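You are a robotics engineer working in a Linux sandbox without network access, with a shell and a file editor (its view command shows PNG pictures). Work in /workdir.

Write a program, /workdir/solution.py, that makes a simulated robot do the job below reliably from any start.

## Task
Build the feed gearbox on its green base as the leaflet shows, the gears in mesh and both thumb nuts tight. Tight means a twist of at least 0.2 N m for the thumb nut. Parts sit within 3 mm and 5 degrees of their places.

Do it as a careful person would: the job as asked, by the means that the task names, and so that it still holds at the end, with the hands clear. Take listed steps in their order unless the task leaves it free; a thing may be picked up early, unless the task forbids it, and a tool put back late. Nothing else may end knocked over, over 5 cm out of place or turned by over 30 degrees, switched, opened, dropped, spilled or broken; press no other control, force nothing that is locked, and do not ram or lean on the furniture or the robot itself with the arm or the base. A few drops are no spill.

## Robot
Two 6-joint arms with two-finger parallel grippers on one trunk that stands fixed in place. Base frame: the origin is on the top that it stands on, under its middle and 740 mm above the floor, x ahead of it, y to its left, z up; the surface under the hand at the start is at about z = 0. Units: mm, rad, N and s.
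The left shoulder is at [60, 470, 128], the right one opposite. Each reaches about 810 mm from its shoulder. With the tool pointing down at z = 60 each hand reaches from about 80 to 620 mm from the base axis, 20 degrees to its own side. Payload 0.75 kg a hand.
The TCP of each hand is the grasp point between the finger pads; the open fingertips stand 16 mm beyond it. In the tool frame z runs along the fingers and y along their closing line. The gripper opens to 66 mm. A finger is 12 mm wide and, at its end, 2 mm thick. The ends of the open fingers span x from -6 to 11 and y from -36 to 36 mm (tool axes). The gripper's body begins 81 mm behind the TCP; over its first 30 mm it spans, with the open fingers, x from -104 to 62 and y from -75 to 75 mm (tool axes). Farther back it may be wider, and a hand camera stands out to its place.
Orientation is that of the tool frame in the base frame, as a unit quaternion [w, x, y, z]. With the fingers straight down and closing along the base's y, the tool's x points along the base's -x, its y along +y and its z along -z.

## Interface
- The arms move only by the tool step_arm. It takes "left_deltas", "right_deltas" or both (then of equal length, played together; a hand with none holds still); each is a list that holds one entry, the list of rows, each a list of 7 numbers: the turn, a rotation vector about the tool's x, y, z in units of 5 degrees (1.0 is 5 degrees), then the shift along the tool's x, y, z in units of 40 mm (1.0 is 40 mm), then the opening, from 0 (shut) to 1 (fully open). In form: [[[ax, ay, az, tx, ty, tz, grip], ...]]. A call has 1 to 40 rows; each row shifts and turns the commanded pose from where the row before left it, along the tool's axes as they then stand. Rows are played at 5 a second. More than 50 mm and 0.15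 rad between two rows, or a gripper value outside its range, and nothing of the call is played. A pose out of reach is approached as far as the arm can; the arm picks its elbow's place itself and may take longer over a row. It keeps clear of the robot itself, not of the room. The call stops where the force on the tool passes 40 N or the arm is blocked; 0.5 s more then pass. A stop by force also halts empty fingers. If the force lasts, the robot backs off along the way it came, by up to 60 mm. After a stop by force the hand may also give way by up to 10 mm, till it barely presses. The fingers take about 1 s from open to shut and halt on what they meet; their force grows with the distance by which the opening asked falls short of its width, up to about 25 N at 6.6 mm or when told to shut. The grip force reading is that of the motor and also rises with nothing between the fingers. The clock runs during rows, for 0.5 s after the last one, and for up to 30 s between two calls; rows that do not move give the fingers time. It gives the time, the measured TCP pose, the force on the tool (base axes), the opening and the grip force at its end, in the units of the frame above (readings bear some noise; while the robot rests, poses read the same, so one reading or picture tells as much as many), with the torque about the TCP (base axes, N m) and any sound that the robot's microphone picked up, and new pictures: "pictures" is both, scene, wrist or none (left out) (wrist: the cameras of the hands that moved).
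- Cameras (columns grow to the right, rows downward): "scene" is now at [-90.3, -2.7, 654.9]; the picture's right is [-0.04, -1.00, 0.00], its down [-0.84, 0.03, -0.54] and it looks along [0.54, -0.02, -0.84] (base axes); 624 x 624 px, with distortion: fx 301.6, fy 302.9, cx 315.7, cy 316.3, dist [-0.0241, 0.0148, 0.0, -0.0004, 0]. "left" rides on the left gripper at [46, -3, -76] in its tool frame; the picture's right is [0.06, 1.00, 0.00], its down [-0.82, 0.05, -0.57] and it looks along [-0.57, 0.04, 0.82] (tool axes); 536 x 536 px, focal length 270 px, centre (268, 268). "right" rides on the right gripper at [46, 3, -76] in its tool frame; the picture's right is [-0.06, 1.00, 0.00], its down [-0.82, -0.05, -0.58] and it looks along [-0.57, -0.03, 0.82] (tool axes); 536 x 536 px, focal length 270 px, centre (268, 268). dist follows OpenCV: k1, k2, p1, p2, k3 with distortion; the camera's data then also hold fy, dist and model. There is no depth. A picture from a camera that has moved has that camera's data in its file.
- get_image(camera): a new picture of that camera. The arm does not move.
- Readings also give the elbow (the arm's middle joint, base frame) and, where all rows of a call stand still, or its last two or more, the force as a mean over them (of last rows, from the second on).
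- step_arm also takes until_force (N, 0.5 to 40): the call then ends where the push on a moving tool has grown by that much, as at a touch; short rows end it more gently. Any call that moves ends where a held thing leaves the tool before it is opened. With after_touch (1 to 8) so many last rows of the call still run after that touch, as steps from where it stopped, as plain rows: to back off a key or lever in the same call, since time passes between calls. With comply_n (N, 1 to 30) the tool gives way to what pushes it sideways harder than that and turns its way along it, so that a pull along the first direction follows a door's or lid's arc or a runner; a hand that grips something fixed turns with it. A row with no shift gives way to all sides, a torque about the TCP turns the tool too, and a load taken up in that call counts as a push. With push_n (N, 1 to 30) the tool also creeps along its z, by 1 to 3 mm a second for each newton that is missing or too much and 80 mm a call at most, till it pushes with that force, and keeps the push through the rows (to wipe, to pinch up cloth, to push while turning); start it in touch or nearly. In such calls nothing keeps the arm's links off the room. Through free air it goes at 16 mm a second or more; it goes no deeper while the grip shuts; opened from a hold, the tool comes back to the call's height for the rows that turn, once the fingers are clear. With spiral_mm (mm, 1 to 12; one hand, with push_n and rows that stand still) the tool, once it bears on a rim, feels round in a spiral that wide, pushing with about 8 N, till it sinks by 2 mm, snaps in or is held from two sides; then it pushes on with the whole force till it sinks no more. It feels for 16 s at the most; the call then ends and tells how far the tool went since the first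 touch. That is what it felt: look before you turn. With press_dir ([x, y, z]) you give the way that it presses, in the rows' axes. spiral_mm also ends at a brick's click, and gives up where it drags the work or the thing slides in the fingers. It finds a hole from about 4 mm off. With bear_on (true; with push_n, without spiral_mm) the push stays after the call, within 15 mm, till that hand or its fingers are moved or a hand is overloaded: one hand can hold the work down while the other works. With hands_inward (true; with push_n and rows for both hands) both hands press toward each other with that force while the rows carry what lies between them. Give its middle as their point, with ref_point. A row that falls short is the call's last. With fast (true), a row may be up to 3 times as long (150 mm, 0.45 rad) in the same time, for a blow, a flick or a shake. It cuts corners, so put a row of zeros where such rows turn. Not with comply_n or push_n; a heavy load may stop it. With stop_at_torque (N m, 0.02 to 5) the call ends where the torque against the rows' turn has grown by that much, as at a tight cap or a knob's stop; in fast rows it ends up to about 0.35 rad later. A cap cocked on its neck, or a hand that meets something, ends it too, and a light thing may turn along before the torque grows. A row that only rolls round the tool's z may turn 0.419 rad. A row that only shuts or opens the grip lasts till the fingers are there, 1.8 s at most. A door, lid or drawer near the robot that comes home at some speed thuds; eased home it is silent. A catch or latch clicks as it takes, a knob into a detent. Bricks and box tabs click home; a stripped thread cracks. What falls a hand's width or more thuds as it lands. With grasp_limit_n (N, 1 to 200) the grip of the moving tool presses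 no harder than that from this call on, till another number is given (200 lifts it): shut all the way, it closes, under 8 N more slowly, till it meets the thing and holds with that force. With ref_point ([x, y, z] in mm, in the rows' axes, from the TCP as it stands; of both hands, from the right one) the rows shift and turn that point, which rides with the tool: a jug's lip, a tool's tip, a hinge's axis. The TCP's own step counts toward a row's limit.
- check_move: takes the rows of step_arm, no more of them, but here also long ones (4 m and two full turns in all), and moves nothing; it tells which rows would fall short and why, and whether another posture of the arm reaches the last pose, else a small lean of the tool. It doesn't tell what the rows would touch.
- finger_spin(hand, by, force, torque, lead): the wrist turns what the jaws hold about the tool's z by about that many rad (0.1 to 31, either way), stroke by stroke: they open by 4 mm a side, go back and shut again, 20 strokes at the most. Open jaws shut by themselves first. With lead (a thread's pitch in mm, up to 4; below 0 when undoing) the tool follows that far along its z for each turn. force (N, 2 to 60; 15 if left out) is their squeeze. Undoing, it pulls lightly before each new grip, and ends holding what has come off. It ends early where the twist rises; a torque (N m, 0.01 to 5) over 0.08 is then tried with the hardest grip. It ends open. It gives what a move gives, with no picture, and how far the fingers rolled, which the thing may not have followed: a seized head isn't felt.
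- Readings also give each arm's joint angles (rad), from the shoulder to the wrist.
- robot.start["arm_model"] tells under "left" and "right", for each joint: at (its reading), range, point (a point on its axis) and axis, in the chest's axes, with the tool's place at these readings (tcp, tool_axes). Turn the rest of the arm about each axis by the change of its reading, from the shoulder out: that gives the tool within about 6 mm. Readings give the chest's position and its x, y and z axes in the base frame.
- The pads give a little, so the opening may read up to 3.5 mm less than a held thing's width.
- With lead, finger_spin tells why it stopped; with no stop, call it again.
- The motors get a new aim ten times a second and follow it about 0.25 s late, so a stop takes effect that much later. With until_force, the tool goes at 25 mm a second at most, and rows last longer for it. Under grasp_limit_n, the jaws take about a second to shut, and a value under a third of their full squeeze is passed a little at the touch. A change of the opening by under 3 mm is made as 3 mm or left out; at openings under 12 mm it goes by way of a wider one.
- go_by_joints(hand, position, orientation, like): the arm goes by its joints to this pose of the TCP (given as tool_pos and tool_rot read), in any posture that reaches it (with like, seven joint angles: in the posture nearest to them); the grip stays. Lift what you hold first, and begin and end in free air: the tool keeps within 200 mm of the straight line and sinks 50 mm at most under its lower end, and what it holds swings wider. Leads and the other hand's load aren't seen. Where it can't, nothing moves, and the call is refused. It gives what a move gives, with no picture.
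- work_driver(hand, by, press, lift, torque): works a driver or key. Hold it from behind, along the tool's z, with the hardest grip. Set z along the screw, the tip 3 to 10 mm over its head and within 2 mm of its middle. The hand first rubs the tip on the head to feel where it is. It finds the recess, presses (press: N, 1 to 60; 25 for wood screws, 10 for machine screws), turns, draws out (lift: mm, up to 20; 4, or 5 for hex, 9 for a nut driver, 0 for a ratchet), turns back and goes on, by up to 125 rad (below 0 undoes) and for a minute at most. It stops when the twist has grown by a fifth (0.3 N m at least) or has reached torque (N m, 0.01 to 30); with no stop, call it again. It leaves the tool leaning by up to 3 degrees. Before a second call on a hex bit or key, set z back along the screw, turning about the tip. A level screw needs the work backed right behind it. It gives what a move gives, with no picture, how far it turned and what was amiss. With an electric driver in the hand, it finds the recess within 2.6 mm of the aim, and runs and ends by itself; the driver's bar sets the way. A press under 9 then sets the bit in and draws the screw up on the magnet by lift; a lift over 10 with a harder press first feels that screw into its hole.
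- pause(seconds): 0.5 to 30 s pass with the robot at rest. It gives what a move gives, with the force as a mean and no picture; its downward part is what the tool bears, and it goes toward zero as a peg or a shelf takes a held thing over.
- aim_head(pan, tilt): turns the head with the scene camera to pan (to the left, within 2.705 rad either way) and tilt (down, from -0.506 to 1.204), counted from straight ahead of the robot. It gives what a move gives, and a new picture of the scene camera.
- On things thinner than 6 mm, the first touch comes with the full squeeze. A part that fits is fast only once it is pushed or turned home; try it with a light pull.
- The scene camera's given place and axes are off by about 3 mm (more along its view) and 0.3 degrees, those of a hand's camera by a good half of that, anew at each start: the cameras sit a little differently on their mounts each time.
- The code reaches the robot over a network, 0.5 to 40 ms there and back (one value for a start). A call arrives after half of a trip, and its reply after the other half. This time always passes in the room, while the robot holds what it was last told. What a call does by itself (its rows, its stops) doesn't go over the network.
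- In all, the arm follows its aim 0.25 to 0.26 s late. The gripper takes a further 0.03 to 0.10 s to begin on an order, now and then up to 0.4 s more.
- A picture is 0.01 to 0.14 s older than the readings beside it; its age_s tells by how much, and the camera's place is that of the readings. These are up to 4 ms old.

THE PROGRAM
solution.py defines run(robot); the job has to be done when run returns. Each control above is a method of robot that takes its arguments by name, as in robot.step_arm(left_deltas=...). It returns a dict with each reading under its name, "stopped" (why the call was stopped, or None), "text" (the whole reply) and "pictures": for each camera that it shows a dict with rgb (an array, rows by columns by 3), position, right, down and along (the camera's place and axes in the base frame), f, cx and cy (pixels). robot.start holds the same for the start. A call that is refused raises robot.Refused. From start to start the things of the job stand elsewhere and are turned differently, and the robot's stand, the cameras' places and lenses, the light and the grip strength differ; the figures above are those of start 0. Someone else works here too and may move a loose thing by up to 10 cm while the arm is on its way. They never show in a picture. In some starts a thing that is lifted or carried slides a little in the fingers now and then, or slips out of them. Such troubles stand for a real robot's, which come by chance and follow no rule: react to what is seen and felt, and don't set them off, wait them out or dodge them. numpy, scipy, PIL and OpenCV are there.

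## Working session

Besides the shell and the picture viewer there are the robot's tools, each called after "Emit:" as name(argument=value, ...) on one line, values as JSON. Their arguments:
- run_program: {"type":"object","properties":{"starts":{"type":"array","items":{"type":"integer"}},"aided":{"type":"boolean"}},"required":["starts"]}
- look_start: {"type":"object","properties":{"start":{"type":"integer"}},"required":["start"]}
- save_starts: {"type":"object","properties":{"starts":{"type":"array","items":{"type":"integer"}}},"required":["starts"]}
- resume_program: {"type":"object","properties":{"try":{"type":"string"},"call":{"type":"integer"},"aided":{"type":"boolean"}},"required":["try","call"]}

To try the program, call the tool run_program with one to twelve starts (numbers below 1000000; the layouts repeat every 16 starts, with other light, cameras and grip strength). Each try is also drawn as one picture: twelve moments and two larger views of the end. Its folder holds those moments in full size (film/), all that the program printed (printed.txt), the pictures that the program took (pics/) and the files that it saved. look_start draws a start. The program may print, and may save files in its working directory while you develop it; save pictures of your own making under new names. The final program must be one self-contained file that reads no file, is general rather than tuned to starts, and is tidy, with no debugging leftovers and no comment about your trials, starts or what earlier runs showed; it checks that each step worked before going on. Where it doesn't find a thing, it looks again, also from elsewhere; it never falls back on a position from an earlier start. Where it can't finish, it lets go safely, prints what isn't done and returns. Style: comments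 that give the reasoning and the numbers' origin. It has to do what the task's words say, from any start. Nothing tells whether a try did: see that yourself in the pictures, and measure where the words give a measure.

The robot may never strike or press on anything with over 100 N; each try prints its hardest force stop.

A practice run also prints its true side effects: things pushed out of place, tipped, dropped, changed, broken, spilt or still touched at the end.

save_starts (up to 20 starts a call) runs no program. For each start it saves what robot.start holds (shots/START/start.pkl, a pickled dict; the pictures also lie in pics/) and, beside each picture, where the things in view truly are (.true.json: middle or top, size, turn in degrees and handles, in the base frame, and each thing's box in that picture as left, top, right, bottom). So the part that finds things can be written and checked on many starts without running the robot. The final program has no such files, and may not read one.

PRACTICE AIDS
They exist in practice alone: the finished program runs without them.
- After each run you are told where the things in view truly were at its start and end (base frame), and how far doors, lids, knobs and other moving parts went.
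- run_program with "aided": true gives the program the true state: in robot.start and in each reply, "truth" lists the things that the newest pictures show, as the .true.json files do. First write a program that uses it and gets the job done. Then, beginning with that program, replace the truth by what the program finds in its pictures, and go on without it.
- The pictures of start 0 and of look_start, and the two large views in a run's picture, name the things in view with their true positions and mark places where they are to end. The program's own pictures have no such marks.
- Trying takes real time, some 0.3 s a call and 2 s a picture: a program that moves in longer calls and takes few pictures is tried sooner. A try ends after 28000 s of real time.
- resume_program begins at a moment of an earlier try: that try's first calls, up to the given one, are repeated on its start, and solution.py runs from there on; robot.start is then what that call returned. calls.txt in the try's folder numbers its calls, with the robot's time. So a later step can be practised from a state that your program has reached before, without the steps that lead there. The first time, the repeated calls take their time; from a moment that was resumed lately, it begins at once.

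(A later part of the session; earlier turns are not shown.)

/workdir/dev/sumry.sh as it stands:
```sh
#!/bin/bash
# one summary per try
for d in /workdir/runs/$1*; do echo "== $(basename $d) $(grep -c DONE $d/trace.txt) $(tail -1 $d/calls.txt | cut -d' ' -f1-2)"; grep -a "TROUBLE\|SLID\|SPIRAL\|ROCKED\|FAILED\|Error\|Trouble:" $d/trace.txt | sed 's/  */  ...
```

Emit:
run_program(starts=[0,1,2,3,4,6,7,8], aided=true)

```text
start 0: the program ran to its end; ended at 1048 s after 434 calls; force stops 0; side effects: none; picture: runs/018_start0/film.png
truly, at the start (base frame, mm): gear shaft middle [275.0, 387.0, 38.0], turned -94.0 degrees; flanged bush middle [212.0, 391.0, 30.0], turned -94.0 degrees; gear shaft middle [271.0, 331.0, 38.0], turned -94.0 degrees; flanged bush middle [207.0, 336.0, 30.0], turned -94.0 degrees; gear shaft middle [267.0, 275.0, 38.0], turned -94.0 degrees; flanged bush middle [203.0, 280.0, 30.0], turned -94.0 degrees; small pinion middle [436.0, -158.0, 13.0], turned 101.0 degrees; double gear middle [312.0, -93.0, 13.0], turned 164.0 degrees; spacer collar middle [338.0, 18.0, 7.0], turned -95.0 degrees; output gear middle [76.0, -319.0, 6.0], turned 130.0 degrees; bearing plate middle [244.0, 114.0, 25.0], turned -93.0 degrees; thumb nut middle [381.0, -123.0, 9.0], turned 14.0 degrees; thumb nut middle [315.0, -220.0, 9.0], turned 147.0 degrees; leaflet middle [473.0, 192.0, 133.0], turned -89.0 degrees; plate rest middle [244.0, 114.0, 10.0], turned -93.0 degrees; gear board middle [160.0, -150.0, 5.0], turned -90.0 degrees
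truly, at the end (base frame, mm): gear shaft middle [129.0, 59.0, 40.0], turned -166.0 degrees; flanged bush middle [130.0, 59.0, 59.0], turned -151.0 degrees; gear shaft middle [130.0, 140.0, 40.0], turned -135.0 degrees; flanged bush middle [130.0, 140.0, 59.0], turned -120.0 degrees; gear shaft middle [130.0, 100.0, 40.0], turned -121.0 degrees; flanged bush middle [130.0, 100.0, 59.0], turned -142.0 degrees; small pinion middle [130.0, 140.0, 35.0], turned 131.0 degrees; double gear middle [130.0, 100.0, 35.0], turned -167.0 degrees; output gear middle [129.0, 59.0, 42.0], turned 131.0 degrees; bearing plate middle [130.0, 100.0, 54.0], turned -90.0 degrees; thumb nut middle [130.0, 192.0, 68.0], turned 135.0 degrees; thumb nut middle [129.0, 8.0, 68.0], turned -153.0 degrees; shaft board middle [239.0, 334.0, 10.0], turned -94.0 degrees; leaflet middle [473.0, 192.0, 133.0], turned -89.0 degrees; gear board middle [160.0, -150.0, 5.0], turned -90.0 degrees; plate rest middle [244.0, 114.0, 10.0], turned -93.0 degrees

start 1: the program ran to its end; ended at 769 s after 320 calls; force stops 0; side effects: gb nut1 is still touched; picture: runs/018_start1/film.png
truly, at the start (base frame, mm): gear shaft middle [120.0, 312.0, 38.0], turned -63.0 degrees; flanged bush middle [64.0, 282.0, 30.0], turned -63.0 degrees; gear shaft middle [146.0, 262.0, 38.0], turned -63.0 degrees; flanged bush middle [89.0, 232.0, 30.0], turned -63.0 degrees; gear shaft middle [172.0, 212.0, 38.0], turned -63.0 degrees; flanged bush middle [115.0, 183.0, 30.0], turned -63.0 degrees; small pinion middle [315.0, -76.0, 13.0], turned 118.0 degrees; double gear middle [87.0, -241.0, 13.0], turned 165.0 degrees; spacer collar middle [201.0, -403.0, 7.0], turned -177.0 degrees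; output gear middle [384.0, -289.0, 6.0], turned 33.0 degrees; bearing plate middle [359.0, 88.0, 25.0], turned -113.0 degrees; thumb nut middle [280.0, -209.0, 19.0], turned 171.0 degrees; thumb nut middle [246.0, -318.0, 19.0], turned -70.0 degrees; plate rest middle [359.0, 88.0, 10.0], turned -113.0 degrees; gear board middle [271.0, -253.0, 5.0], turned -92.0 degrees; gearbox base middle [230.0, 0.0, 35.0], turned -90.0 degrees
truly, at the end (base frame, mm): gear shaft middle [230.0, -40.0, 40.0], turned -60.0 degrees; flanged bush middle [230.0, -41.0, 59.0], turned -45.0 degrees; gear shaft middle [230.0, 40.0, 40.0], turned -60.0 degrees; flanged bush middle [230.0, 40.0, 59.0], turned -45.0 degrees; gear shaft middle [230.0, 0.0, 40.0], turned -60.0 degrees; flanged bush middle [230.0, 0.0, 59.0], turned -59.0 degrees; small pinion middle [230.0, 40.0, 35.0], turned 124.0 degrees; double gear middle [230.0, 0.0, 35.0], turned 141.0 degrees; output gear middle [230.0, -40.0, 42.0], turned 90.0 degrees; bearing plate middle [230.0, 0.0, 54.0], turned -90.0 degrees; thumb nut middle [230.0, 92.0, 68.0], turned -162.0 degrees; thumb nut middle [290.0, -464.0, 202.0], turned -115.0 degrees; gear board middle [271.0, -253.0, 5.0], turned -92.0 degrees; shaft board middle [118.0, 248.0, 10.0], turned -62.0 degrees; plate rest middle [359.0, 88.0, 10.0], turned -113.0 degrees

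start 2: the program ran to its end; ended at 1067 s after 411 calls; force stops 0; side effects: none; picture: runs/018_start2/film.png
truly, at the start (base frame, mm): gear shaft middle [354.0, 368.0, 38.0], turned -125.0 degrees; flanged bush middle [302.0, 405.0, 30.0], turned -125.0 degrees; gear shaft middle [322.0, 323.0, 38.0], turned -125.0 degrees; flanged bush middle [269.0, 360.0, 30.0], turned -125.0 degrees; gear shaft middle [289.0, 277.0, 38.0], turned -125.0 degrees; flanged bush middle [237.0, 314.0, 30.0], turned -125.0 degrees; small pinion middle [161.0, -291.0, 13.0], turned 157.0 degrees; double gear middle [219.0, -125.0, 23.0], turned 91.0 degrees; spacer collar middle [401.0, -142.0, 7.0], turned -88.0 degrees; output gear middle [274.0, -350.0, 6.0], turned -134.0 degrees; bearing plate middle [344.0, 99.0, 25.0], turned -109.0 degrees; thumb nut middle [293.0, -158.0, 19.0], turned 174.0 degrees; thumb nut middle [93.0, 25.0, 9.0], turned 27.0 degrees; gear board middle [281.0, -154.0, 5.0], turned -94.0 degrees; plate rest middle [344.0, 99.0, 10.0], turned -109.0 degrees; gearbox base middle [230.0, 100.0, 35.0], turned -90.0 degrees
truly, at the end (base frame, mm): gear shaft middle [230.0, 59.0, 40.0], turned -165.0 degrees; flanged bush middle [230.0, 59.0, 59.0], turned 179.0 degrees; gear shaft middle [230.0, 140.0, 40.0], turned -158.0 degrees; flanged bush middle [230.0, 140.0, 59.0], turned 165.0 degrees; gear shaft middle [230.0, 100.0, 40.0], turned -150.0 degrees; flanged bush middle [230.0, 100.0, 59.0], turned -151.0 degrees; small pinion middle [230.0, 140.0, 35.0], turned 178.0 degrees; double gear middle [230.0, 100.0, 35.0], turned 112.0 degrees; output gear middle [230.0, 59.0, 42.0], turned -103.0 degrees; bearing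 plate middle [230.0, 99.0, 54.0], turned -90.0 degrees; thumb nut middle [230.0, 8.0, 68.0], turned -12.0 degrees; thumb nut middle [230.0, 192.0, 68.0], turned 75.0 degrees; shaft board middle [295.0, 342.0, 10.0], turned -125.0 degrees; gear board middle [281.0, -154.0, 5.0], turned -94.0 degrees; gearbox base middle [230.0, 100.0, 35.0], turned -90.0 degrees; plate rest middle [344.0, 99.0, 10.0], turned -109.0 degrees

start 3: the program ran to its end; ended at 764 s after 328 calls; force stops 0; side effects: gb nut1 is still touched; picture: runs/018_start3/film.png
truly, at the start (base frame, mm): gear shaft middle [267.0, 330.0, 38.0], turned -59.0 degrees; flanged bush middle [212.0, 297.0, 30.0], turned -59.0 degrees; gear shaft middle [296.0, 282.0, 38.0], turned -59.0 degrees; flanged bush middle [241.0, 249.0, 30.0], turned -59.0 degrees; gear shaft middle [325.0, 234.0, 38.0], turned -59.0 degrees; flanged bush middle [270.0, 201.0, 30.0], turned -59.0 degrees; small pinion middle [140.0, -341.0, 13.0], turned 128.0 degrees; double gear middle [409.0, -342.0, 13.0], turned 121.0 degrees; spacer collar middle [288.0, -288.0, 17.0], turned -6.0 degrees; output gear middle [111.0, -239.0, 6.0], turned 67.0 degrees; bearing plate middle [336.0, -12.0, 25.0], turned -83.0 degrees; thumb nut middle [322.0, -151.0, 19.0], turned 85.0 degrees; thumb nut middle [420.0, -101.0, 9.0], turned -92.0 degrees; gear board middle [256.0, -250.0, 5.0], turned -91.0 degrees; plate rest middle [336.0, -12.0, 10.0], turned -83.0 degrees; shaft board middle [269.0, 266.0, 10.0], turned -59.0 degrees
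truly, at the end (base frame, mm): gear shaft middle [230.0, -41.0, 40.0], turned -89.0 degrees; flanged bush middle [230.0, -41.0, 59.0], turned -90.0 degrees; gear shaft middle [230.0, 40.0, 40.0], turned -92.0 degrees; flanged bush middle [230.0, 40.0, 59.0], turned -75.0 degrees; gear shaft middle [230.0, 0.0, 40.0], turned -91.0 degrees; flanged bush middle [230.0, 0.0, 59.0], turned -75.0 degrees; small pinion middle [230.0, 40.0, 35.0], turned -130.0 degrees; double gear middle [230.0, 0.0, 35.0], turned 167.0 degrees; output gear middle [230.0, -41.0, 42.0], turned 48.0 degrees; bearing plate middle [230.0, 0.0, 54.0], turned -90.0 degrees; thumb nut middle [230.0, 92.0, 68.0], turned 117.0 degrees; thumb nut middle [293.0, -471.0, 204.0], turned 179.0 degrees; shaft board middle [268.0, 266.0, 10.0], turned -59.0 degrees; gear board middle [256.0, -250.0, 5.0], turned -91.0 degrees

start 4: the program ran to its end; ended at 420 s after 188 calls; force stops 0; side effects: gb bush2 is still touched; picture: runs/018_start4/film.png
truly, at the start (base frame, mm): gear shaft middle [320.0, 406.0, 38.0], turned -70.0 degrees; flanged bush middle [260.0, 384.0, 30.0], turned -70.0 degrees; gear shaft middle [339.0, 353.0, 38.0], turned -70.0 degrees; flanged bush middle [279.0, 331.0, 30.0], turned -70.0 degrees; gear shaft middle [358.0, 300.0, 38.0], turned -70.0 degrees; flanged bush middle [298.0, 279.0, 30.0], turned -70.0 degrees; small pinion middle [193.0, -246.0, 23.0], turned -95.0 degrees; double gear middle [407.0, -164.0, 13.0], turned 145.0 degrees; spacer collar middle [94.0, -102.0, 7.0], turned 20.0 degrees; output gear middle [393.0, -307.0, 6.0], turned -23.0 degrees; bearing plate middle [383.0, 56.0, 25.0], turned -95.0 degrees; thumb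 nut middle [274.0, -234.0, 19.0], turned 122.0 degrees; thumb nut middle [186.0, -169.0, 19.0], turned -155.0 degrees; gear board middle [260.0, -150.0, 5.0], turned -90.0 degrees; plate rest middle [383.0, 56.0, 10.0], turned -95.0 degrees; gearbox base middle [230.0, 100.0, 35.0], turned -90.0 degrees
truly, at the end (base frame, mm): gear shaft middle [230.0, 60.0, 40.0], turned -120.0 degrees; flanged bush middle [258.0, 384.0, 30.0], turned -70.0 degrees; gear shaft middle [230.0, 140.0, 40.0], turned -105.0 degrees; flanged bush middle [278.0, 332.0, 30.0], turned -70.0 degrees; gear shaft middle [230.0, 100.0, 40.0], turned -105.0 degrees; flanged bush middle [229.0, 96.0, 114.0], turned -93.0 degrees; small pinion middle [230.0, 141.0, 35.0], turned -56.0 degrees; double gear middle [230.0, 100.0, 35.0], turned 168.0 degrees; output gear middle [230.0, 60.0, 42.0], turned 21.0 degrees; bearing plate middle [230.0, 100.0, 54.0], turned -90.0 degrees; thumb nut middle [274.0, -234.0, 19.0], turned 122.0 degrees; thumb nut middle [186.0, -169.0, 19.0], turned -155.0 degrees; gearbox base middle [230.0, 100.0, 35.0], turned -90.0 degrees; plate rest middle [383.0, 56.0, 10.0], turned -95.0 degrees; gear board middle [260.0, -150.0, 5.0], turned -90.0 degrees; shaft board middle [308.0, 343.0, 10.0], turned -70.0 degrees

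start 6: the program ran to its end; ended at 510 s after 241 calls; force stops 0; side effects: gb nut0 is still touched; picture: runs/018_start6/film.png
truly, at the start (base frame, mm): gear shaft middle [327.0, 213.0, 38.0], turned -92.0 degrees; flanged bush middle [263.0, 216.0, 30.0], turned -92.0 degrees; gear shaft middle [325.0, 157.0, 38.0], turned -92.0 degrees; flanged bush middle [261.0, 160.0, 30.0], turned -92.0 degrees; gear shaft middle [323.0, 101.0, 38.0], turned -92.0 degrees; flanged bush middle [259.0, 104.0, 30.0], turned -92.0 degrees; small pinion middle [263.0, -276.0, 23.0], turned 99.0 degrees; double gear middle [166.0, -271.0, 19.0], turned -19.0 degrees; spacer collar middle [211.0, -352.0, 17.0], turned 2.0 degrees; output gear middle [239.0, -440.0, 16.0], turned -126.0 degrees; bearing plate middle [343.0, -77.0, 25.0], turned -80.0 degrees; thumb nut middle [365.0, -302.0, 9.0], turned 32.0 degrees; thumb nut middle [414.0, -484.0, 9.0], turned -98.0 degrees; gear board middle [260.0, -350.0, 5.0], turned -90.0 degrees; shaft board middle [293.0, 159.0, 10.0], turned -92.0 degrees; leaflet middle [513.0, -155.0, 133.0], turned -91.0 degrees
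truly, at the end (base frame, mm): gear shaft middle [230.0, -140.0, 40.0], turned -127.0 degrees; flanged bush middle [230.0, -141.0, 59.0], turned 30.0 degrees; gear shaft middle [230.0, -60.0, 40.0], turned -119.0 degrees; flanged bush middle [230.0, -60.0, 59.0], turned -105.0 degrees; gear shaft middle [230.0, -100.0, 40.0], turned -106.0 degrees; flanged bush middle [230.0, -100.0, 59.0], turned -105.0 degrees; small pinion middle [230.0, -60.0, 35.0], turned 130.0 degrees; double gear middle [230.0, -100.0, 35.0], turned 13.0 degrees; output gear middle [230.0, -141.0, 42.0], turned -76.0 degrees; bearing plate middle [230.0, -100.0, 54.0], turned -90.0 degrees; thumb nut middle [289.0, -474.0, 203.0], turned -59.0 degrees; thumb nut middle [414.0, -484.0, 9.0], turned -98.0 degrees; gear board middle [260.0, -350.0, 5.0], turned -90.0 degrees; shaft board middle [292.0, 159.0, 10.0], turned -92.0 degrees; leaflet middle [513.0, -155.0, 133.0], turned -91.0 degrees; gearbox base middle [230.0, -100.0, 35.0], turned -90.0 degrees

start 7: the program ran to its end; ended at 783 s after 327 calls; force stops 0; side effects: gb nut1 is still touched; picture: runs/018_start7/film.png
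truly, at the start (base frame, mm): gear shaft middle [215.0, 268.0, 38.0], turned -115.0 degrees; flanged bush middle [157.0, 295.0, 30.0], turned -115.0 degrees; gear shaft middle [192.0, 217.0, 38.0], turned -115.0 degrees; flanged bush middle [134.0, 244.0, 30.0], turned -115.0 degrees; gear shaft middle [168.0, 167.0, 38.0], turned -115.0 degrees; flanged bush middle [110.0, 194.0, 30.0], turned -115.0 degrees; small pinion middle [423.0, -116.0, 13.0], turned -101.0 degrees; double gear middle [209.0, -323.0, 23.0], turned -138.0 degrees; spacer collar middle [230.0, -240.0, 17.0], turned 82.0 degrees; output gear middle [388.0, -293.0, 6.0], turned -1.0 degrees; bearing plate middle [346.0, 8.0, 25.0], turned -100.0 degrees; thumb nut middle [379.0, -204.0, 9.0], turned -6.0 degrees; thumb nut middle [370.0, -353.0, 9.0], turned -105.0 degrees; plate rest middle [346.0, 8.0, 10.0], turned -100.0 degrees; gearbox base middle [230.0, 0.0, 35.0], turned -90.0 degrees; gear board middle [260.0, -250.0, 5.0], turned -90.0 degrees
truly, at the end (base frame, mm): gear shaft middle [230.0, -40.0, 40.0], turned -135.0 degrees; flanged bush middle [230.0, -41.0, 59.0], turned -135.0 degrees; gear shaft middle [230.0, 40.0, 40.0], turned -120.0 degrees; flanged bush middle [231.0, 40.0, 59.0], turned -105.0 degrees; gear shaft middle [230.0, 0.0, 40.0], turned -120.0 degrees; flanged bush middle [230.0, 0.0, 59.0], turned -104.0 degrees; small pinion middle [231.0, 40.0, 35.0], turned -94.0 degrees; double gear middle [230.0, 0.0, 35.0], turned -115.0 degrees; output gear middle [230.0, -40.0, 42.0], turned 35.0 degrees; bearing plate middle [230.0, 0.0, 54.0], turned -90.0 degrees; thumb nut middle [230.0, 92.0, 68.0], turned 26.0 degrees; thumb nut middle [297.0, -466.0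, 203.0], turned -119.0 degrees; gear board middle [260.0, -250.0, 5.0], turned -90.0 degrees; shaft board middle [162.0, 232.0, 10.0], turned -115.0 degrees

start 8: the program ran to its end; ended at 459 s after 160 calls; force stops 0; side effects: gb collar is still touched; picture: runs/018_start8/film.png
truly, at the start (base frame, mm): gear shaft middle [160.0, 317.0, 38.0], turned -78.0 degrees; flanged bush middle [97.0, 304.0, 30.0], turned -78.0 degrees; gear shaft middle [172.0, 263.0, 38.0], turned -78.0 degrees; flanged bush middle [109.0, 249.0, 30.0], turned -78.0 degrees; gear shaft middle [184.0, 208.0, 38.0], turned -78.0 degrees; flanged bush middle [121.0, 194.0, 30.0], turned -78.0 degrees; small pinion middle [26.0, -252.0, 13.0], turned -87.0 degrees; double gear middle [107.0, -42.0, 13.0], turned 5.0 degrees; spacer collar middle [286.0, -149.0, 17.0], turned -118.0 degrees; output gear middle [396.0, -212.0, 6.0], turned -129.0 degrees; bearing plate middle [355.0, 65.0, 25.0], turned -96.0 degrees; thumb nut middle [372.0, -128.0, 9.0], turned 41.0 degrees; thumb nut middle [388.0, -289.0, 9.0], turned 99.0 degrees; plate rest middle [355.0, 65.0, 10.0], turned -96.0 degrees; gearbox base middle [230.0, 0.0, 35.0], turned -90.0 degrees; gear board middle [238.0, -252.0, 5.0], turned -91.0 degrees
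truly, at the end (base frame, mm): gear shaft middle [76.0, -145.0, 6.0], turned -133.0 degrees; flanged bush middle [97.0, 304.0, 30.0], turned -77.0 degrees; gear shaft middle [230.0, 40.0, 40.0], turned -91.0 degrees; flanged bush middle [109.0, 250.0, 30.0], turned -77.0 degrees; gear shaft middle [230.0, 0.0, 40.0], turned -90.0 degrees; flanged bush middle [121.0, 195.0, 30.0], turned -77.0 degrees; small pinion middle [230.0, 40.0, 35.0], turned -136.0 degrees; double gear middle [230.0, 0.0, 35.0], turned -38.0 degrees; spacer collar middle [222.0, -40.0, 93.0], turned -105.0 degrees; output gear middle [396.0, -212.0, 6.0], turned -129.0 degrees; bearing plate middle [355.0, 65.0, 25.0], turned -96.0 degrees; thumb nut middle [372.0, -128.0, 9.0], turned 41.0 degrees; thumb nut middle [388.0, -289.0, 9.0], turned 99.0 degrees; gearbox base middle [230.0, 0.0, 35.0], turned -90.0 degrees; plate rest middle [355.0, 65.0, 10.0], turned -96.0 degrees; gear board middle [238.0, -252.0, 5.0], turned -91.0 degrees
```

```bash
cd /workdir; dev/sumry.sh 018 170 8
```

```text
== 018_start0 1 434 1047.7
017 c26 hold shaft 0.26 0.64 SLID [ 1.51 0.03 14.83 -0.06 0.97 0.02] 10.80 T[-4, 0, 1] tilt 0
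085 c99 TROUBLE the pinion slipped out of the fingers
== 018_start1 0 320 769.0
257 c316 TROUBLE the hand can't set the nut down in this grip
258 c319 TROUBLE the hand can't set the nut down in this grip
259 c320 TROUBLE the hand can't set the nut down in this grip
<run_path>.Trouble: the nut could not be fitted
== 018_start2 1 411 1066.9
092 c102 SPIRAL .131, 0.035]
093 c102 TROUBLE the pinion did not enter
094 c106 hold pinion 0.47 0.65 SLID [-2.39 -0.28 4.87 -0.19 11.93 2.13] 18.80 T[-2, -1, 4] tilt 12
100 c116 SPIRAL went since the first touch: [-1.4, 2.5, -51.9]
103 c118 hold pinion 0.52 0.67 SLID [ 1.53 0.18 -3.26 0.06 -2.39 -0.83] 18.80 T[-1, -1, 0] tilt 2
106 c119 ROCKED [-2.09 0.73 0.69] 0.50 [ 3.2 12.1 -2. ]
== 018_start3 0 328 764.0
257 c324 TROUBLE the hand can't set the nut down in this grip
258 c327 TROUBLE the hand can't set the nut down in this grip
259 c328 TROUBLE the hand can't set the nut down in this grip
<run_path>.Trouble: the nut could not be fitted
== 018_start4 0 188 419.6
162 c178 SPIRAL 021]
165 c179 TROUBLE the bush can't be made out in the fingers
166 c183 hold bush 0.09 0.44 SLID [ 5.67 -0.5 3.67 -1.56 4.12 -1.69] 22.30 T[6, -10, 10] tilt 21
169 c184 TROUBLE the bush can't be made out in the fingers
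171 c188 TROUBLE the bush can't be made out in the fingers
<run_path>.Trouble: the bush could not be fitted
== 018_start6 0 241 510.0
062 c74 SPIRAL ol went since the first touch: [0.0, 1.3, -6.6]
169 c181 SPIRAL l went since the first touch: [0.1, 0.5, -14.5]
174 c183 SPIRAL l went since the first touch: [-0.4, 0.7, -7.6]
220 c237 TROUBLE the hand can't set the nut down in this grip
221 c240 TROUBLE the hand can't set the nut down in this grip
222 c241 TROUBLE the hand can't set the nut down in this grip
<run_path>.Trouble: the nut could not be fitted
== 018_start7 0 327 783.0
162 c187 SPIRAL tool went since the first touch: [0.0, 0.8, -8.6]
164 c188 hold bush 0.70 0.80 SLID [-0.44 -0.34 1.38 -0.93 7.94 0.65] 22.30 T[4, 3, 0] tilt 4
167 c189 SPIRAL ool went since the first touch: [-1.2, 1.9, -9.3]
206 c229 SPIRAL tool went since the first touch: [0.1, 0.0, -7.3]
268 c323 TROUBLE the hand can't set the nut down in this grip
269 c326 TROUBLE the hand can't set the nut down in this grip
270 c327 TROUBLE the hand can't set the nut down in this grip
<run_path>.Trouble: the nut could not be fitted
== 018_start8 0 160 458.6
114 c125 SPIRAL 
119 c127 SPIRAL 1]
121 c128 hold collar 0.77 0.91 SLID [ 2.56 -0.02 -2.54 -0.22 -2.88 0.08] 18.30 T[2, -1, -5] tilt 1
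124 c128 TROUBLE the collar did not go home
135 c141 SPIRAL 
137 c142 hold collar 0.63 0.94 SLID [ 0.38 -0.01 0.25 0.44 -4.36 0.5 ] 18.30 T[2, -2, -5] tilt 0
140 c143 SPIRAL ]
145 c144 TROUBLE the collar did not go home
```

```bash
cd /workdir; for s in 1 6; do echo == $s; tail -n 45 runs/018_start$s/trace.txt | head -34 | sed 's/  */ /g' | cut -c1-170; done
```

```text
== 1
226 c265 register 0.80 69 [-0.28 0.33 0.1 -0.05 0.07 -0.04]
227 c265 nut seen 0.62 [ 1.08 -0.18 6.66] False T[3, 2, -2] tilt 0
228 c269 stroke 3.90 0.08 [228.62 90.83 88.68] 27.00 None
229 c271 register 0.73 68 [-0.05 -0.18 -0.05 0.05 -0.03 -0.08]
230 c271 nut seen 0.69 [ 1.15 -0.35 6.18] False T[3, 3, -2] tilt 0
231 c277 stroke 3.90 0.10 [228.24 91.17 86.95] 26.40 None
232 c279 register 0.78 68 [ 0.03 0.23 -0.05 -0.1 0.01 -0.08]
233 c279 nut seen 0.59 [ 0.92 -0.24 5.13] False T[3, 2, -2] tilt 0
234 c281 stroke 3.90 0.12 [228.41 91.03 86.89] 26.40 None
235 c283 register 0.80 68 [ 0.21 -0.23 0.07 -0.02 0.09 -0. ]
236 c283 nut seen 0.58 [ 0.79 -0.54 4.21] False T[3, 2, -2] tilt 0
237 c286 stroke 3.90 0.15 [228.09 90.88 86.94] 27.00 None
238 c288 register 0.80 68 [-0.03 0.02 0.1 0.03 -0.06 0.11]
239 c288 nut seen 0.67 [ 1.13 -0.31 3.68] False T[3, 3, -2] tilt 0
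240 c292 stroke 3.90 0.11 [228.12 90.76 84.47] 26.40 None
241 c294 register 0.78 65 [-0.09 -0.04 -0.26 -0.03 -0.05 -0.09]
242 c294 nut seen 0.61 [ 0.94 -0.37 2.87] False T[3, 2, -2] tilt 0
243 c298 stroke 3.90 0.12 [228.31 90.86 83.88] 27.00 None
244 c300 register 0.81 67 [0.42 0.06 0.09 0.08 0.11 0.08]
245 c300 nut seen 0.65 [ 0.95 -0.52 2.07] False T[3, 2, -2] tilt 0
246 c302 stroke 3.90 -0.34 [227.38 92.48 82.55] 26.40 stopped in row 30 (left hand): the torque grew by the amount asked; the commanded pose is now the measured one
247 c303 twist 0.35 [227.48 92.5 82.53] 26.40
248 c304 twist 0.37 [227.48 92.49 82.54] 26.40
249 c305 twist 0.40 [227.58 92.55 82.48] 26.40
250 c307 register 0.83 65 [-0.41 0.28 -0.18 -0.04 -0.04 -0.09]
251 c307 nut seen 0.66 [ 1.16 -0.42 1.88] True T[3, 2, -2] tilt 0
252 c310 survey [('nut', [245, -319]), ('nut', [271, -561])]
253 c311 examine nut nut 0.72 107 shaft 0.22 125 [ 243.22 -320.26 11.36] 0.35 T[3, 2, -1] tilt 0
254 c312 examine nut nut 0.72 110 [ 243.39 -319.83 11.1 ] 0.58 T[3, 2, -1] tilt 0
255 c315 closed 26.40
256 c316 hold nut 0.73 0.73 [ 0.11 -0.14 0.18 -0.06 -0.19 -0.01] 26.40 T[2, 2, -1] tilt 0
257 c316 TROUBLE the hand can't set the nut down in this grip
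258 c319 TROUBLE the hand can't set the nut down in this grip
259 c320 TROUBLE the hand can't set the nut down in this grip
== 6
189 c196 register 0.95 127 [-0.34 0.97 0.05 -0.23 -0.33 -0.13]
190 c202 above [-0.61 0.36 25.34] 0.17 [ 0. -1.9 1.5]
191 c203 press 17 [-0.87 0.15 20.27] 0.08 [ 0.2 -1.1 1.5]
192 c204 press -4 [ 0.22 0.36 -0.26] 0.29 [ 1.7 -4. 9.1]
193 c204 hold bush 0.86 0.91 [ 0.6 -0.3 1.06 -0.19 0.94 0.43] 22.40 T[-1, -3, -1] tilt 0
194 c204 register 0.90 112 [ 0.65 0.15 -0.39 0.07 0.16 0.15]
195 c204 seen [ 0.11 -0.47 0.46] 1.10 [ 1.7 -4. 9.1]
196 c206 register 0.83 147 [-0.67 -0.3 -0.04 -0. -0.01 -0.09]
197 c206 released 0.90 75 [ 0.29 -0.56 0.38] 0.31 T[-1, -3, -1] tilt 0
198 c208 survey [('bush', [263, 215]), ('pinion', [182, -457])]
199 c209 examine bush bush 0.94 103 [266.56 219.11 20.13] 0.53 T[-4, -3, 0] tilt 0
200 c210 examine bush bush 0.95 99 [266.7 218.35 20.81] 1.09 T[-5, -3, -1] tilt 0
201 c215 closed 23.00
202 c216 hold bush 0.90 0.94 [ 0.33 0.15 -0.56 0.01 -0.02 0.06] 23.00 T[-4, -2, -1] tilt 0
203 c217 hold bush 0.88 0.91 [ 1.08 0.05 -1.46 -0.05 0.11 -0.29] 23.00 T[-1, -3, -2] tilt 1
204 c217 register 0.80 102 [-0.34 -0.15 0.37 0.03 -0.11 -0.02]
205 c218 hold bush 0.91 0.91 [ 1.6 -0.15 -2.29 -0.02 0.16 -0.14] 23.00 T[-1, -2, -3] tilt 1
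206 c218 register 0.79 100 [-0.26 0.31 -0.03 -0.02 0.02 0.05]
207 c224 above [-1.79 -0.91 26.3 ] 0.42 [ 2. -6.3 -2.3]
208 c225 press 17 [ 0.96 1.29 19.16] 0.24 [ 0.1 -0.4 1.6]
209 c226 press -4 [1.33 0.28 2.95] 0.81 [ 2.1 -1.2 10. ]
210 c226 hold bush 0.92 0.91 [ 1.22 -0.17 -0.95 0. 0.05 -0.03] 23.00 T[-1, -2, -2] tilt 0
211 c226 register 0.89 86 [ 0.46 -0. 0.26 -0.17 -0.12 0.15]
212 c226 seen [ 1.59 -0.22 1.36] 0.55 [ 2.1 -1.2 10. ]
213 c228 register 0.80 105 [-0.16 -0.07 -0.27 0.03 0.04 -0.04]
214 c228 released 0.84 50 [ 0.21 -0.51 0.96] 0.11 T[-1, -3, -2] tilt 0
215 c230 survey [('nut', [365, -296]), ('nut', [411, -477])]
216 c231 examine nut nut 0.70 108 shaft -0.00 114 [ 366.68 -299.38 1.78] 0.61 T[-2, -3, -1] tilt 0
217 c232 examine nut nut 0.61 110 [ 366.27 -299.48 2.01] 0.40 T[-1, -2, -2] tilt 0
218 c236 closed 26.30
219 c237 hold nut 0.62 0.63 [-0.33 0.34 0.05 0.33 -0.32 -0.04] 26.30 T[-1, -3, -2] tilt 0
220 c237 TROUBLE the hand can't set the nut down in this grip
221 c240 TROUBLE the hand can't set the nut down in this grip
222 c241 TROUBLE the hand can't set the nut down in this grip
```

```bash
cd /workdir; grep -a "stroke\|twist\|nut seen" runs/018_start0/trace.txt | sed 's/  */ /g' | cut -c1-130 | head -70
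```

```text
224 c251 stroke 3.90 0.07 [132.65 191.29 89.05] 26.40 None
226 c253 nut seen 0.63 [0.47 0.03 7.73] False T[-3, 1, -2] tilt 0
227 c257 stroke 3.90 0.05 [133.12 191.04 88.32] 27.10 None
229 c259 nut seen 0.64 [ 0.52 -0.04 7.22] False T[-3, 1, -2] tilt 0
230 c263 stroke 3.90 0.07 [132.99 191.16 88.49] 26.40 None
232 c265 nut seen 0.61 [0.51 0.26 6.43] False T[-3, 1, -1] tilt 0
233 c269 stroke 3.90 0.11 [133.23 191.04 87. ] 26.90 None
235 c271 nut seen 0.61 [0.51 0.1 5.87] False T[-3, 1, -2] tilt 0
236 c273 stroke 3.90 0.13 [133.76 191.4 87.67] 26.40 None
238 c275 nut seen 0.64 [0.52 0.27 4.95] False T[-3, 1, -2] tilt 0
239 c279 stroke 3.90 0.08 [133.55 191.25 86.12] 26.90 None
241 c281 nut seen 0.62 [ 0.38 -0.09 4.03] False T[-3, 1, -2] tilt 0
242 c284 stroke 3.90 0.04 [134.05 191.58 85.5 ] 26.60 None
244 c286 nut seen 0.64 [0.54 0.06 3.21] False T[-3, 1, -1] tilt 0
245 c288 stroke 3.90 0.07 [133.76 191.2 84.76] 26.40 None
247 c290 nut seen 0.58 [0.51 0.24 2.35] False T[-3, 1, -1] tilt 0
248 c293 stroke 3.90 0.08 [133.36 190.97 83.29] 26.90 None
250 c295 nut seen 0.58 [0.71 0.03 1.73] False T[-3, 1, -2] tilt 0
251 c297 stroke 3.90 -0.31 [133.39 191.37 82.71] 26.40 stopped in row 29 (left hand): the torque grew by the amount asked; the com
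252 c298 twist 0.24 [133.46 191.4 82.68] 26.40
253 c299 twist 0.34 [133.48 191.38 82.69] 26.40
254 c300 twist 0.37 [133.49 191.59 82.69] 26.40
255 c301 twist 0.41 [133.6 191.86 82.72] 26.40
257 c303 nut seen 0.67 [ 0.53 -0.08 1.18] True T[-3, 1, -1] tilt 0
269 c320 stroke 2.50 0.08 [133.02 7.13 91.98] 26.40 None
271 c322 nut seen 0.70 [0.49 0.43 7.88] False T[-3, 1, -1] tilt 0
272 c326 stroke 2.50 0.12 [130.71 7.53 89.56] 26.60 None
274 c328 nut seen 0.76 [0.43 0.3 8.14] False T[-3, 1, -2] tilt 0
275 c333 stroke 2.50 0.11 [131.41 7.43 89.37] 27.10 None
277 c335 nut seen 0.68 [0.54 0.48 7.42] False T[-3, 1, -2] tilt 0
278 c337 stroke 2.50 0.11 [131.63 7.51 89.74] 26.90 None
280 c339 nut seen 0.68 [0.47 0.34 7.08] False T[-3, 1, -2] tilt 0
281 c342 stroke 2.50 0.08 [131.32 7.32 89.76] 26.40 None
283 c344 nut seen 0.72 [0.24 0.15 6.48] False T[-3, 1, -2] tilt 0
284 c347 stroke 2.50 0.10 [131.72 7.13 87.86] 26.40 None
286 c349 nut seen 0.72 [0.41 0.23 6.1 ] False T[-3, 1, -2] tilt 0
287 c354 stroke 2.50 0.10 [130.6 7.44 87.26] 26.90 None
289 c356 nut seen 0.71 [0.54 0.32 5.76] False T[-3, 1, -2] tilt 0
290 c362 stroke 2.50 0.07 [133.13 7.04 86.36] 27.10 None
292 c364 nut seen 0.72 [0.54 0.27 5.01] False T[-3, 1, -2] tilt 0
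293 c367 stroke 2.50 0.09 [131.72 7.33 85.54] 26.60 None
295 c369 nut seen 0.69 [0.46 0.47 4.39] False T[-3, 1, -2] tilt 0
296 c375 stroke 2.50 0.09 [129.82 7.92 86.82] 26.40 None
298 c377 nut seen 0.74 [0.37 0.37 4.23] False T[-3, 1, -2] tilt 0
299 c383 stroke 2.50 0.10 [131.01 7.34 85.35] 26.60 None
301 c385 nut seen 0.67 [0.48 0.36 3.88] False T[-3, 1, -2] tilt 0
302 c387 stroke 2.50 0.10 [131.42 7.45 84.14] 27.10 None
304 c389 nut seen 0.75 [0.57 0.47 2.87] False T[-3, 1, -2] tilt 0
305 c392 stroke 2.50 0.09 [131.42 7.53 85.74] 26.90 None
307 c394 nut seen 0.67 [0.5 0.53 2.23] False T[-3, 1, -2] tilt 0
308 c399 stroke 2.50 0.08 [130.91 7.65 84.86] 26.40 None
310 c401 nut seen 0.67 [0.43 0.48 1.86] False T[-3, 1, -2] tilt 0
311 c404 stroke 2.50 0.11 [131.01 7.45 82.96] 26.40 None
313 c406 nut seen 0.64 [0.55 0.53 1.02] False T[-3, 1, -2] tilt 0
314 c408 stroke 2.50 -0.27 [131.81 7.16 84.05] 27.10 stopped in row 4 (right hand): the torque grew by the amount asked; the comma
315 c409 twist 0.31 [131.81 7.16 84.05] 26.90
316 c410 twist 0.31 [131.7 7.27 83.96] 27.10
317 c411 twist 0.27 [131.71 7.26 83.96] 27.10
318 c412 twist 0.24 [131.51 7.46 84.06] 26.90
319 c413 twist 0.19 [131.51 7.75 84.06] 26.90
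320 c414 twist 0.15 [131.61 7.25 84.05] 26.90
321 c415 twist 0.14 [131.51 7.26 84.05] 26.40
322 c416 twist 0.18 [131.51 7.26 84.05] 26.40
323 c417 twist 0.29 [131.51 7.36 84.15] 26.40
324 c418 twist 0.37 [131.61 7.16 84.15] 26.40
325 c419 twist 0.35 [131.61 6.96 84.15] 26.40
326 c420 twist 0.39 [131.61 7.06 84.14] 26.40
328 c422 nut seen 0.72 [0.39 0.4 0.98] False T[-3, 1, -1] tilt 0
329 c428 stroke 2.50 -0.16 [131.71 7.16 84.16] 26.40 stopped in row 4 (right hand): the torque grew by the amount asked; the comma
330 c429 twist 0.40 [131.71 7.16 84.16] 26.40
```

```bash
cd /workdir; echo == 8; sed -n '15,62p' runs/018_start8/trace.txt | sed 's/  */ /g' | cut -c1-150; echo == 4;  sed -n '148,172p' runs/018_start4/trace.txt | sed 's/  */ /g' | cut -c1-170
```

```text
== 8
015 c22 examine shaft shaft 0.78 104 [185.28 211.91 3.66] 0.13 T[-1, -4, 1] tilt 0
016 c25 closed 10.50
017 c26 hold shaft 0.76 0.76 [ 0.17 -0.15 -0.39 -0.16 0.15 0.04] 10.50 T[-2, -4, 1] tilt 0
018 c27 hold shaft 0.81 0.81 [ 0.1 -0.02 -0.24 0.01 0.25 0.01] 10.50 T[0, -3, 1] tilt 0
019 c27 register 0.96 150 [ 0.09 -0.24 0.02 0.13 0.29 -0.03]
020 c28 hold shaft 0.82 0.82 [ 0.14 -0.03 -0.36 -0.02 0.24 0.01] 10.50 T[0, -3, 0] tilt 0
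021 c28 register 0.95 144 [-0.28 0.46 -0.02 -0.1 -0.13 -0.02]
022 c30 above [-0.14 -0.63 19.06] 0.07 [ 0.9 -1.9 1.3]
023 c31 press 8 [-0.05 0.21 9.57] 0.08 [ 0.3 -0.3 1.4]
024 c32 press -4 [0.41 0.47 0.23] 0.43 [-1. 5.2 3.9]
025 c32 hold shaft 0.74 0.74 [-0.15 0.02 -0.23 -0.08 0.37 -0.02] 10.50 T[-1, -3, 1] tilt 0
026 c32 register 0.94 134 [ 0.07 0.61 -0.02 -0.16 -0.09 -0.13]
027 c32 seen [1.04 0.49 0.11] 0.18 [-1. 5.2 3.9]
028 c34 register 0.87 211 [-0. -0.04 -0.19 0.04 0.13 0.11]
029 c34 released 0.78 106 [0.03 0.03 1.45] 0.25 T[0, -4, -1] tilt 0
030 c36 survey [('shaft', [162, 319]), ('shaft', [173, 264]), ('nut', [371, -124]), ('nut', [385, -284]), ('nut', [266, -543])]
031 c37 examine shaft shaft 0.74 98 [173.95 266.6 3.79] 0.38 T[-2, -4, 1] tilt 0
032 c38 examine shaft shaft 0.75 102 [173.9 266.59 3.68] 0.44 T[-2, -4, 1] tilt 0
033 c41 closed 10.90
034 c42 hold shaft 0.78 0.78 [-0.02 -0.12 -0.13 -0.35 0.35 -0.01] 10.50 T[-2, -4, 1] tilt 1
035 c43 hold shaft 0.78 0.78 [ 0.12 -0.08 -0.45 -0.3 0.36 -0.01] 10.50 T[0, -4, 1] tilt 1
036 c43 register 0.93 184 [-0.38 -0.51 0.23 0.1 -0.19 -0. ]
037 c44 hold shaft 0.80 0.80 [ 0.19 -0.1 -0.56 -0.19 0.38 -0.02] 10.50 T[0, -4, 0] tilt 0
038 c44 register 0.93 179 [ 0.02 -0. 0.01 -0.03 -0.11 0.05]
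039 c46 above [ 0.28 -0.38 19.36] 0.36 [0.8 0.5 1.5]
040 c47 press 8 [-0.02 0.3 9.51] 0.08 [-1. -1.1 2.2]
041 c48 press -4 [0.74 0.69 0.3 ] 0.06 [ 0. 1. 12.5]
042 c48 hold shaft 0.74 0.76 [-0.3 0.06 -0.53 -0.11 0.66 0. ] 10.50 T[-1, -3, 0] tilt 1
043 c48 register 0.89 161 [ 0.1 0.34 -0.26 -0.14 0.07 -0.06]
044 c48 seen [1.18 0.79 0.54] 0.35 [ 0. 1. 12.5]
045 c50 register 0.84 221 [-0.18 -0.2 0.17 0.07 0.06 0.1 ]
046 c50 released 0.79 106 [-0.01 0.12 1.28] 0.18 T[0, -4, -1] tilt 0
047 c52 survey [('shaft', [162, 319]), ('nut', [371, -124]), ('nut', [385, -284]), ('nut', [266, -545])]
048 c53 examine shaft shaft 0.79 96 [161.99 321.63 3.89] 0.38 T[-2, -4, 1] tilt 0
049 c54 examine shaft shaft 0.80 104 [162.01 321.37 3.48] 0.48 T[-2, -4, 1] tilt 0
050 c57 closed 10.90
051 c58 hold shaft 0.78 0.78 [ 0.12 -0.14 -0.2 -0.36 0.2 -0.04] 10.50 T[-2, -4, 1] tilt 1
052 c59 hold shaft 0.70 0.70 [ 0.15 -0.05 -0.09 -0.26 0.39 -0.02] 10.50 T[0, -3, 0] tilt 1
053 c59 register 0.87 131 [ 0.24 -0.57 -0.05 0.12 0.26 0.02]
054 c60 hold shaft 0.73 0.73 [ 0.28 -0.07 -0.31 -0.19 0.52 -0.04] 10.50 T[0, -3, 0] tilt 0
055 c60 register 0.90 114 [ 0.27 0.02 0.09 0.14 -0.08 -0.02]
056 c65 above [-0.21 0.56 18. ] 0.13 [-0.5 2. 0.1]
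057 c66 press 8 [-0.35 -0.45 7.92] 0.06 [ 0.9 -1.4 2.4]
058 c67 press -4 [0.27 0.06 0.23] 0.05 [ 0.8 -5.3 11.3]
059 c67 hold shaft 0.70 0.73 [ 0.04 -0.03 -0.93 -0.16 -0.22 -0. ] 10.50 T[0, -3, 0] tilt 1
060 c67 register 0.85 125 [-0.06 0.56 0.03 -0.24 -0.01 0.09]
061 c67 seen [1.5 0.35 0.82] 0.56 [ 0.8 -5.3 11.3]
062 c69 register 0.81 152 [-0.04 -0.09 0.04 -0.1 0.02 -0.05]
== 4
148 c162 seen [-0.52 0.19 -0.89] 0.48 [-0.3 -1.3 10.3]
149 c164 register 0.86 125 [ 0.15 -0.26 0.16 0.21 0.23 0.18]
150 c164 released 0.84 203 [-0.33 -0.06 -0.96] 0.34 T[2, -3, 0] tilt 0
151 c166 survey [('bush', [258, 385]), ('bush', [277, 332]), ('bush', [295, 279])]
152 c167 examine bush bush 0.94 112 [295.66 282.05 21.61] 0.78 T[1, -3, -2] tilt 0
153 c168 examine bush bush 0.92 111 [295.99 282.03 21.38] 1.33 T[1, -3, -1] tilt 0
154 c171 closed 22.30
155 c172 hold bush 0.80 0.78 [-0.14 0.2 0.13 0.37 0.31 0.04] 22.30 T[2, -3, -1] tilt 0
156 c173 hold bush 0.72 0.73 [-0.68 -0.34 0.82 -0.18 1.22 0.06] 22.30 T[2, -3, -2] tilt 2
157 c173 register 0.97 118 [ 0.13 0.08 0.18 -0.22 0.01 -0.1 ]
158 c174 hold bush 0.76 0.79 [-0.58 -0.35 0.71 -0.22 1.12 0.05] 22.30 T[2, -3, -1] tilt 1
159 c174 register 0.98 114 [ 0.08 0.08 -0.2 0.03 0.03 -0.07]
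160 c176 above [-0.35 -0.51 27.76] 0.13 [-1.3 1.5 1.3]
161 c177 press 17 [ 4.02 2.53 23.26] 1.19 [ 0.4 -1.8 7.3]
162 c178 SPIRAL 021]
right_elbow: [-10.9, -468.2, 425.1]
left joints allow a turn about the tool's z of: [2.967, -2.967]
the left tool went since the first touch: [-0.9, -1.7, -4.5]
chest position: [0.1, -0.1, 127.9]
chest axes: [[1.0, 0.0, 0.0001], [0.0, 1.0, 0.0], [-0.0001, 0.0, 1.0]]
head pan, tilt: [0.0, 1.002] [ 5.65 1.62 18.79] 1.30 [ 4.9 -5.7 8.7]
163 c179 press -4 [10.17 4.42 10.45] 3.15 [ 3.8 -8. 17.2]
164 c179 hold bush 0.22 0.24 [ 0.49 0.05 0.09 0.03 -0.07 0.02] 23.00 T[1, -1, 6] tilt 51
165 c179 TROUBLE the bush can't be made out in the fingers
166 c183 hold bush 0.09 0.44 SLID [ 5.67 -0.5 3.67 -1.56 4.12 -1.69] 22.30 T[6, -10, 10] tilt 21
```

```bash
cd /workdir; echo == 0; sed -n '14,20p;78,104p' runs/018_start0/trace.txt | sed 's/  */ /g' | cut -c1-150; echo == 2;  sed -n '80,112p' runs/018_start2/trace.txt | sed 's/  */ /g' | cut -c1-170; cat dev/ckpt.py; ls runs/018_start1/ck
```

```text
== 0
014 c21 examine shaft shaft 0.62 98 [271.33 274.42 3.91] 0.44 T[-4, 0, 1] tilt 0
015 c22 examine shaft shaft 0.60 104 [271.5 273.94 3.52] 0.33 T[-4, 1, 1] tilt 0
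016 c25 closed 10.80
017 c26 hold shaft 0.26 0.64 SLID [ 1.51 0.03 14.83 -0.06 0.97 0.02] 10.80 T[-4, 0, 1] tilt 0
018 c27 hold shaft 0.68 0.68 [-0. 0.05 0.24 0.07 0.03 0. ] 10.80 T[-3, 1, 0] tilt 0
019 c27 register 0.86 173 [ 0.03 -0.66 0.84 0.14 0.22 0.01]
020 c28 hold shaft 0.70 0.70 [-0.05 0.05 0.32 0.12 0.08 -0.01] 10.80 T[-2, 1, 0] tilt 0
078 c89 seen [0.03 0.22 0.66] 0.35 [-0.3 -6.1 -0.3]
079 c91 register 0.87 191 [-0.13 -0.26 0.45 -0.11 0.04 0.02]
080 c91 released 0.84 188 [-0.6 0.15 0.06] 0.25 T[-2, 0, 0] tilt 0
081 c93 survey [('pinion', [431, -157])]
082 c94 examine pinion pinion 0.83 147 bush 0.45 117 [ 439.96 -159.24 -0.59] 0.26 T[-4, 1, 1] tilt 0
083 c95 examine pinion pinion 0.83 149 [ 439.97 -159.08 -0.29] 0.15 T[-4, 1, 0] tilt 0
084 c98 closed 18.70
085 c99 TROUBLE the pinion slipped out of the fingers
086 c103 survey [('pinion', [431, -157])]
087 c104 examine pinion pinion 0.82 147 bush 0.50 117 [ 439.96 -159.16 -0.9 ] 0.30 T[-5, 1, 1] tilt 0
088 c105 examine pinion pinion 0.81 148 [ 439.72 -159.03 -0.51] 0.06 T[-5, 1, 1] tilt 0
089 c108 closed 19.20
090 c109 hold pinion 0.71 0.78 [-0.21 -0.08 0.23 -0.03 -0.44 0.75] 19.20 T[-4, 1, 1] tilt 0
091 c110 hold pinion 0.73 0.75 [-0.22 -0.54 -0.25 0. -0.09 2.12] 19.20 T[-3, 1, 0] tilt 0
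092 c110 register 0.96 77 [-0.14 -0.3 0.04 -0.07 0. 0.04]
093 c112 hold pinion 0.73 0.73 [-0.15 -0.54 -0.47 -0. 0.19 1.28] 19.20 T[-2, 1, 0] tilt 1
094 c112 register 0.96 82 [ 0.12 -0.1 -0.08 -0.02 0.02 -0.08]
095 c115 above [ 0.19 -0.13 54.54] 0.21 [-1.3 -9.5 -1.5]
096 c116 press 44 [-0.68 0.18 43.67] 0.18 [-0.3 1.9 1.6]
097 c117 press 17 [-0.7 -0.53 18.95] 0.49 [0.5 1.4 0.9]
098 c118 press -4 [-1.11 0.56 -0.06] 0.36 [1.1 2.1 8.7]
099 c118 hold pinion 0.69 0.73 [ 0.11 0.03 -0.41 -0.11 0.05 0.4 ] 19.20 T[-2, 1, 0] tilt 0
100 c118 register 0.82 120 [-0.19 1.26 -0.35 0.12 0.07 0.07]
101 c118 seen [0.29 0.28 0.15] 0.56 [1.1 2.1 8.7]
102 c120 register 0.84 174 [-0.02 -0.34 0.1 -0.08 0.01 -0.01]
103 c120 released 0.76 96 [-0.09 0.34 -0.05] 0.82 T[-3, 0, 0] tilt 0
104 c122 survey [('collar', [340, 16])]
== 2
080 c84 released 0.86 191 [0.49 0.56 0.61] 0.16 T[-2, 2, 0] tilt 0
081 c86 survey [('pinion', [162, -290])]
082 c87 examine pinion pinion 0.80 147 bush 0.46 115 [ 162.66 -293.59 -1.6 ] 0.60 T[-2, 3, 2] tilt 0
083 c88 examine pinion pinion 0.80 148 [ 162.01 -294.07 -1.56] 0.66 T[-1, 3, 2] tilt 0
084 c91 closed 18.80
085 c92 hold pinion 0.77 0.79 [-0.62 0.02 1.48 -0.39 0.51 0.72] 18.80 T[-2, 2, 3] tilt 0
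086 c93 hold pinion 0.65 0.67 [-0.41 -0.18 1.34 -0.1 -0.01 1.84] 18.80 T[-2, 1, 0] tilt 1
087 c93 register 0.95 83 [ 0.36 0.69 0.93 -0.11 0.03 -0.09]
088 c94 hold pinion 0.65 0.71 [ 0.12 -0.15 0.7 -0.14 0.64 1.08] 18.80 T[-3, 2, -1] tilt 1
089 c94 register 0.97 72 [ 0.14 0.08 0.84 0.1 -0.01 0.06]
090 c100 above [-0.76 0.87 54.82] 0.38 [ 3.9 11.5 1.6]
091 c101 press 44 [-2.36 0.77 51.27] 0.79 [ 3.9 12.6 4.8]
092 c102 SPIRAL .131, 0.035]
right_elbow: [131.0, -225.1, 297.0]
right joints allow a turn about the tool's z of: [2.967, -2.967]
the right tool went since the first touch: [0.6, 2.0, -1.4]
chest position: [0.0, 0.1, 128.0]
chest axes: [[1.0, 0.0, 0.0], [0.0, 1.0, 0.0], [0.0, 0.0, 1.0]]
head pan, tilt: [0.0, 0.998] [-5.27 1.07 49.88] 2.42 [-2.1 -7.4 4.1]
093 c102 TROUBLE the pinion did not enter
094 c106 hold pinion 0.47 0.65 SLID [-2.39 -0.28 4.87 -0.19 11.93 2.13] 18.80 T[-2, -1, 4] tilt 12
095 c106 register 0.96 77 [-0.02 -0.89 -1.16 -0.19 0.11 -0.14]
096 c108 hold pinion 0.72 0.71 [ 0.15 0.04 -0.22 0.06 0.38 0.01] 18.80 T[-3, -2, 2] tilt 3
097 c108 register 0.94 75 [-0.2 1.02 -0.21 0.06 -0.09 0.12]
098 c114 above [-0.71 -0.42 57.31] 0.49 [-1.8 -6. -2.7]
099 c115 press 44 [-1.72 2.44 49.7 ] 1.23 [-0.8 -0.5 5.8]
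100 c116 SPIRAL went since the first touch: [-1.4, 2.5, -51.9]
chest position: [0.0, 0.1, 128.0]
chest axes: [[1.0, 0.0, 0.0], [0.0, 1.0, 0.0], [0.0, 0.0, 1.0]]
head pan, tilt: [0.0, 0.998]
stopped in row 4 (right hand): it sank and bears again, or is held from two sides; the commanded pose is now the measured one [-3.82 0.44 -2.34] 0.40 [1.7 4.4 4.8]
101 c117 press 17 [-1.59 -0.37 23.12] 0.82 [ 3.9 12.7 -2.5]
102 c118 press -4 [-2.95 -0.54 0.65] 0.67 [1.4 3.4 2.2]
import pickle
G={}
def mk(n): return G[n].__new__(G[n])
class P(pickle.Pickler):
    def persistent_id(s,o):
        n=type(o).__name__
        if n=='Spy': return 'robot'
        if n=='Shape':
            for k,v in G['SHAPES'].items():
                if v is o: return k
    def reducer_override(s,o):
        n=type(o).__name__
        if not isinstance(o,type) and G.get(n) is type(o):
            d=dict(o.__dict__)
            if 'reply' in d: d['reply']={k:v for k,v in d['reply'].items() if k!='pictures'}
            return mk,(n,),d
        return NotImplemented
def save(o,f): P(open(f,'wb')).dump(o)
def load(f,robot):
    u=pickle.Unpickler(open(f,'rb'));u.persistent_load=lambda k:robot if k=='robot' else G['SHAPES'][k];return u.load()
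019_step0.pkl
036_step1.pkl
053_step2.pkl
074_step3.pkl
091_step4.pkl
112_step5.pkl
129_step6.pkl
148_step7.pkl
165_step8.pkl
184_step9.pkl
204_step10.pkl
220_step11.pkl
249_nut.pkl
308_step12.pkl
317_trouble.pkl
319_trouble.pkl
320_trouble.pkl
```

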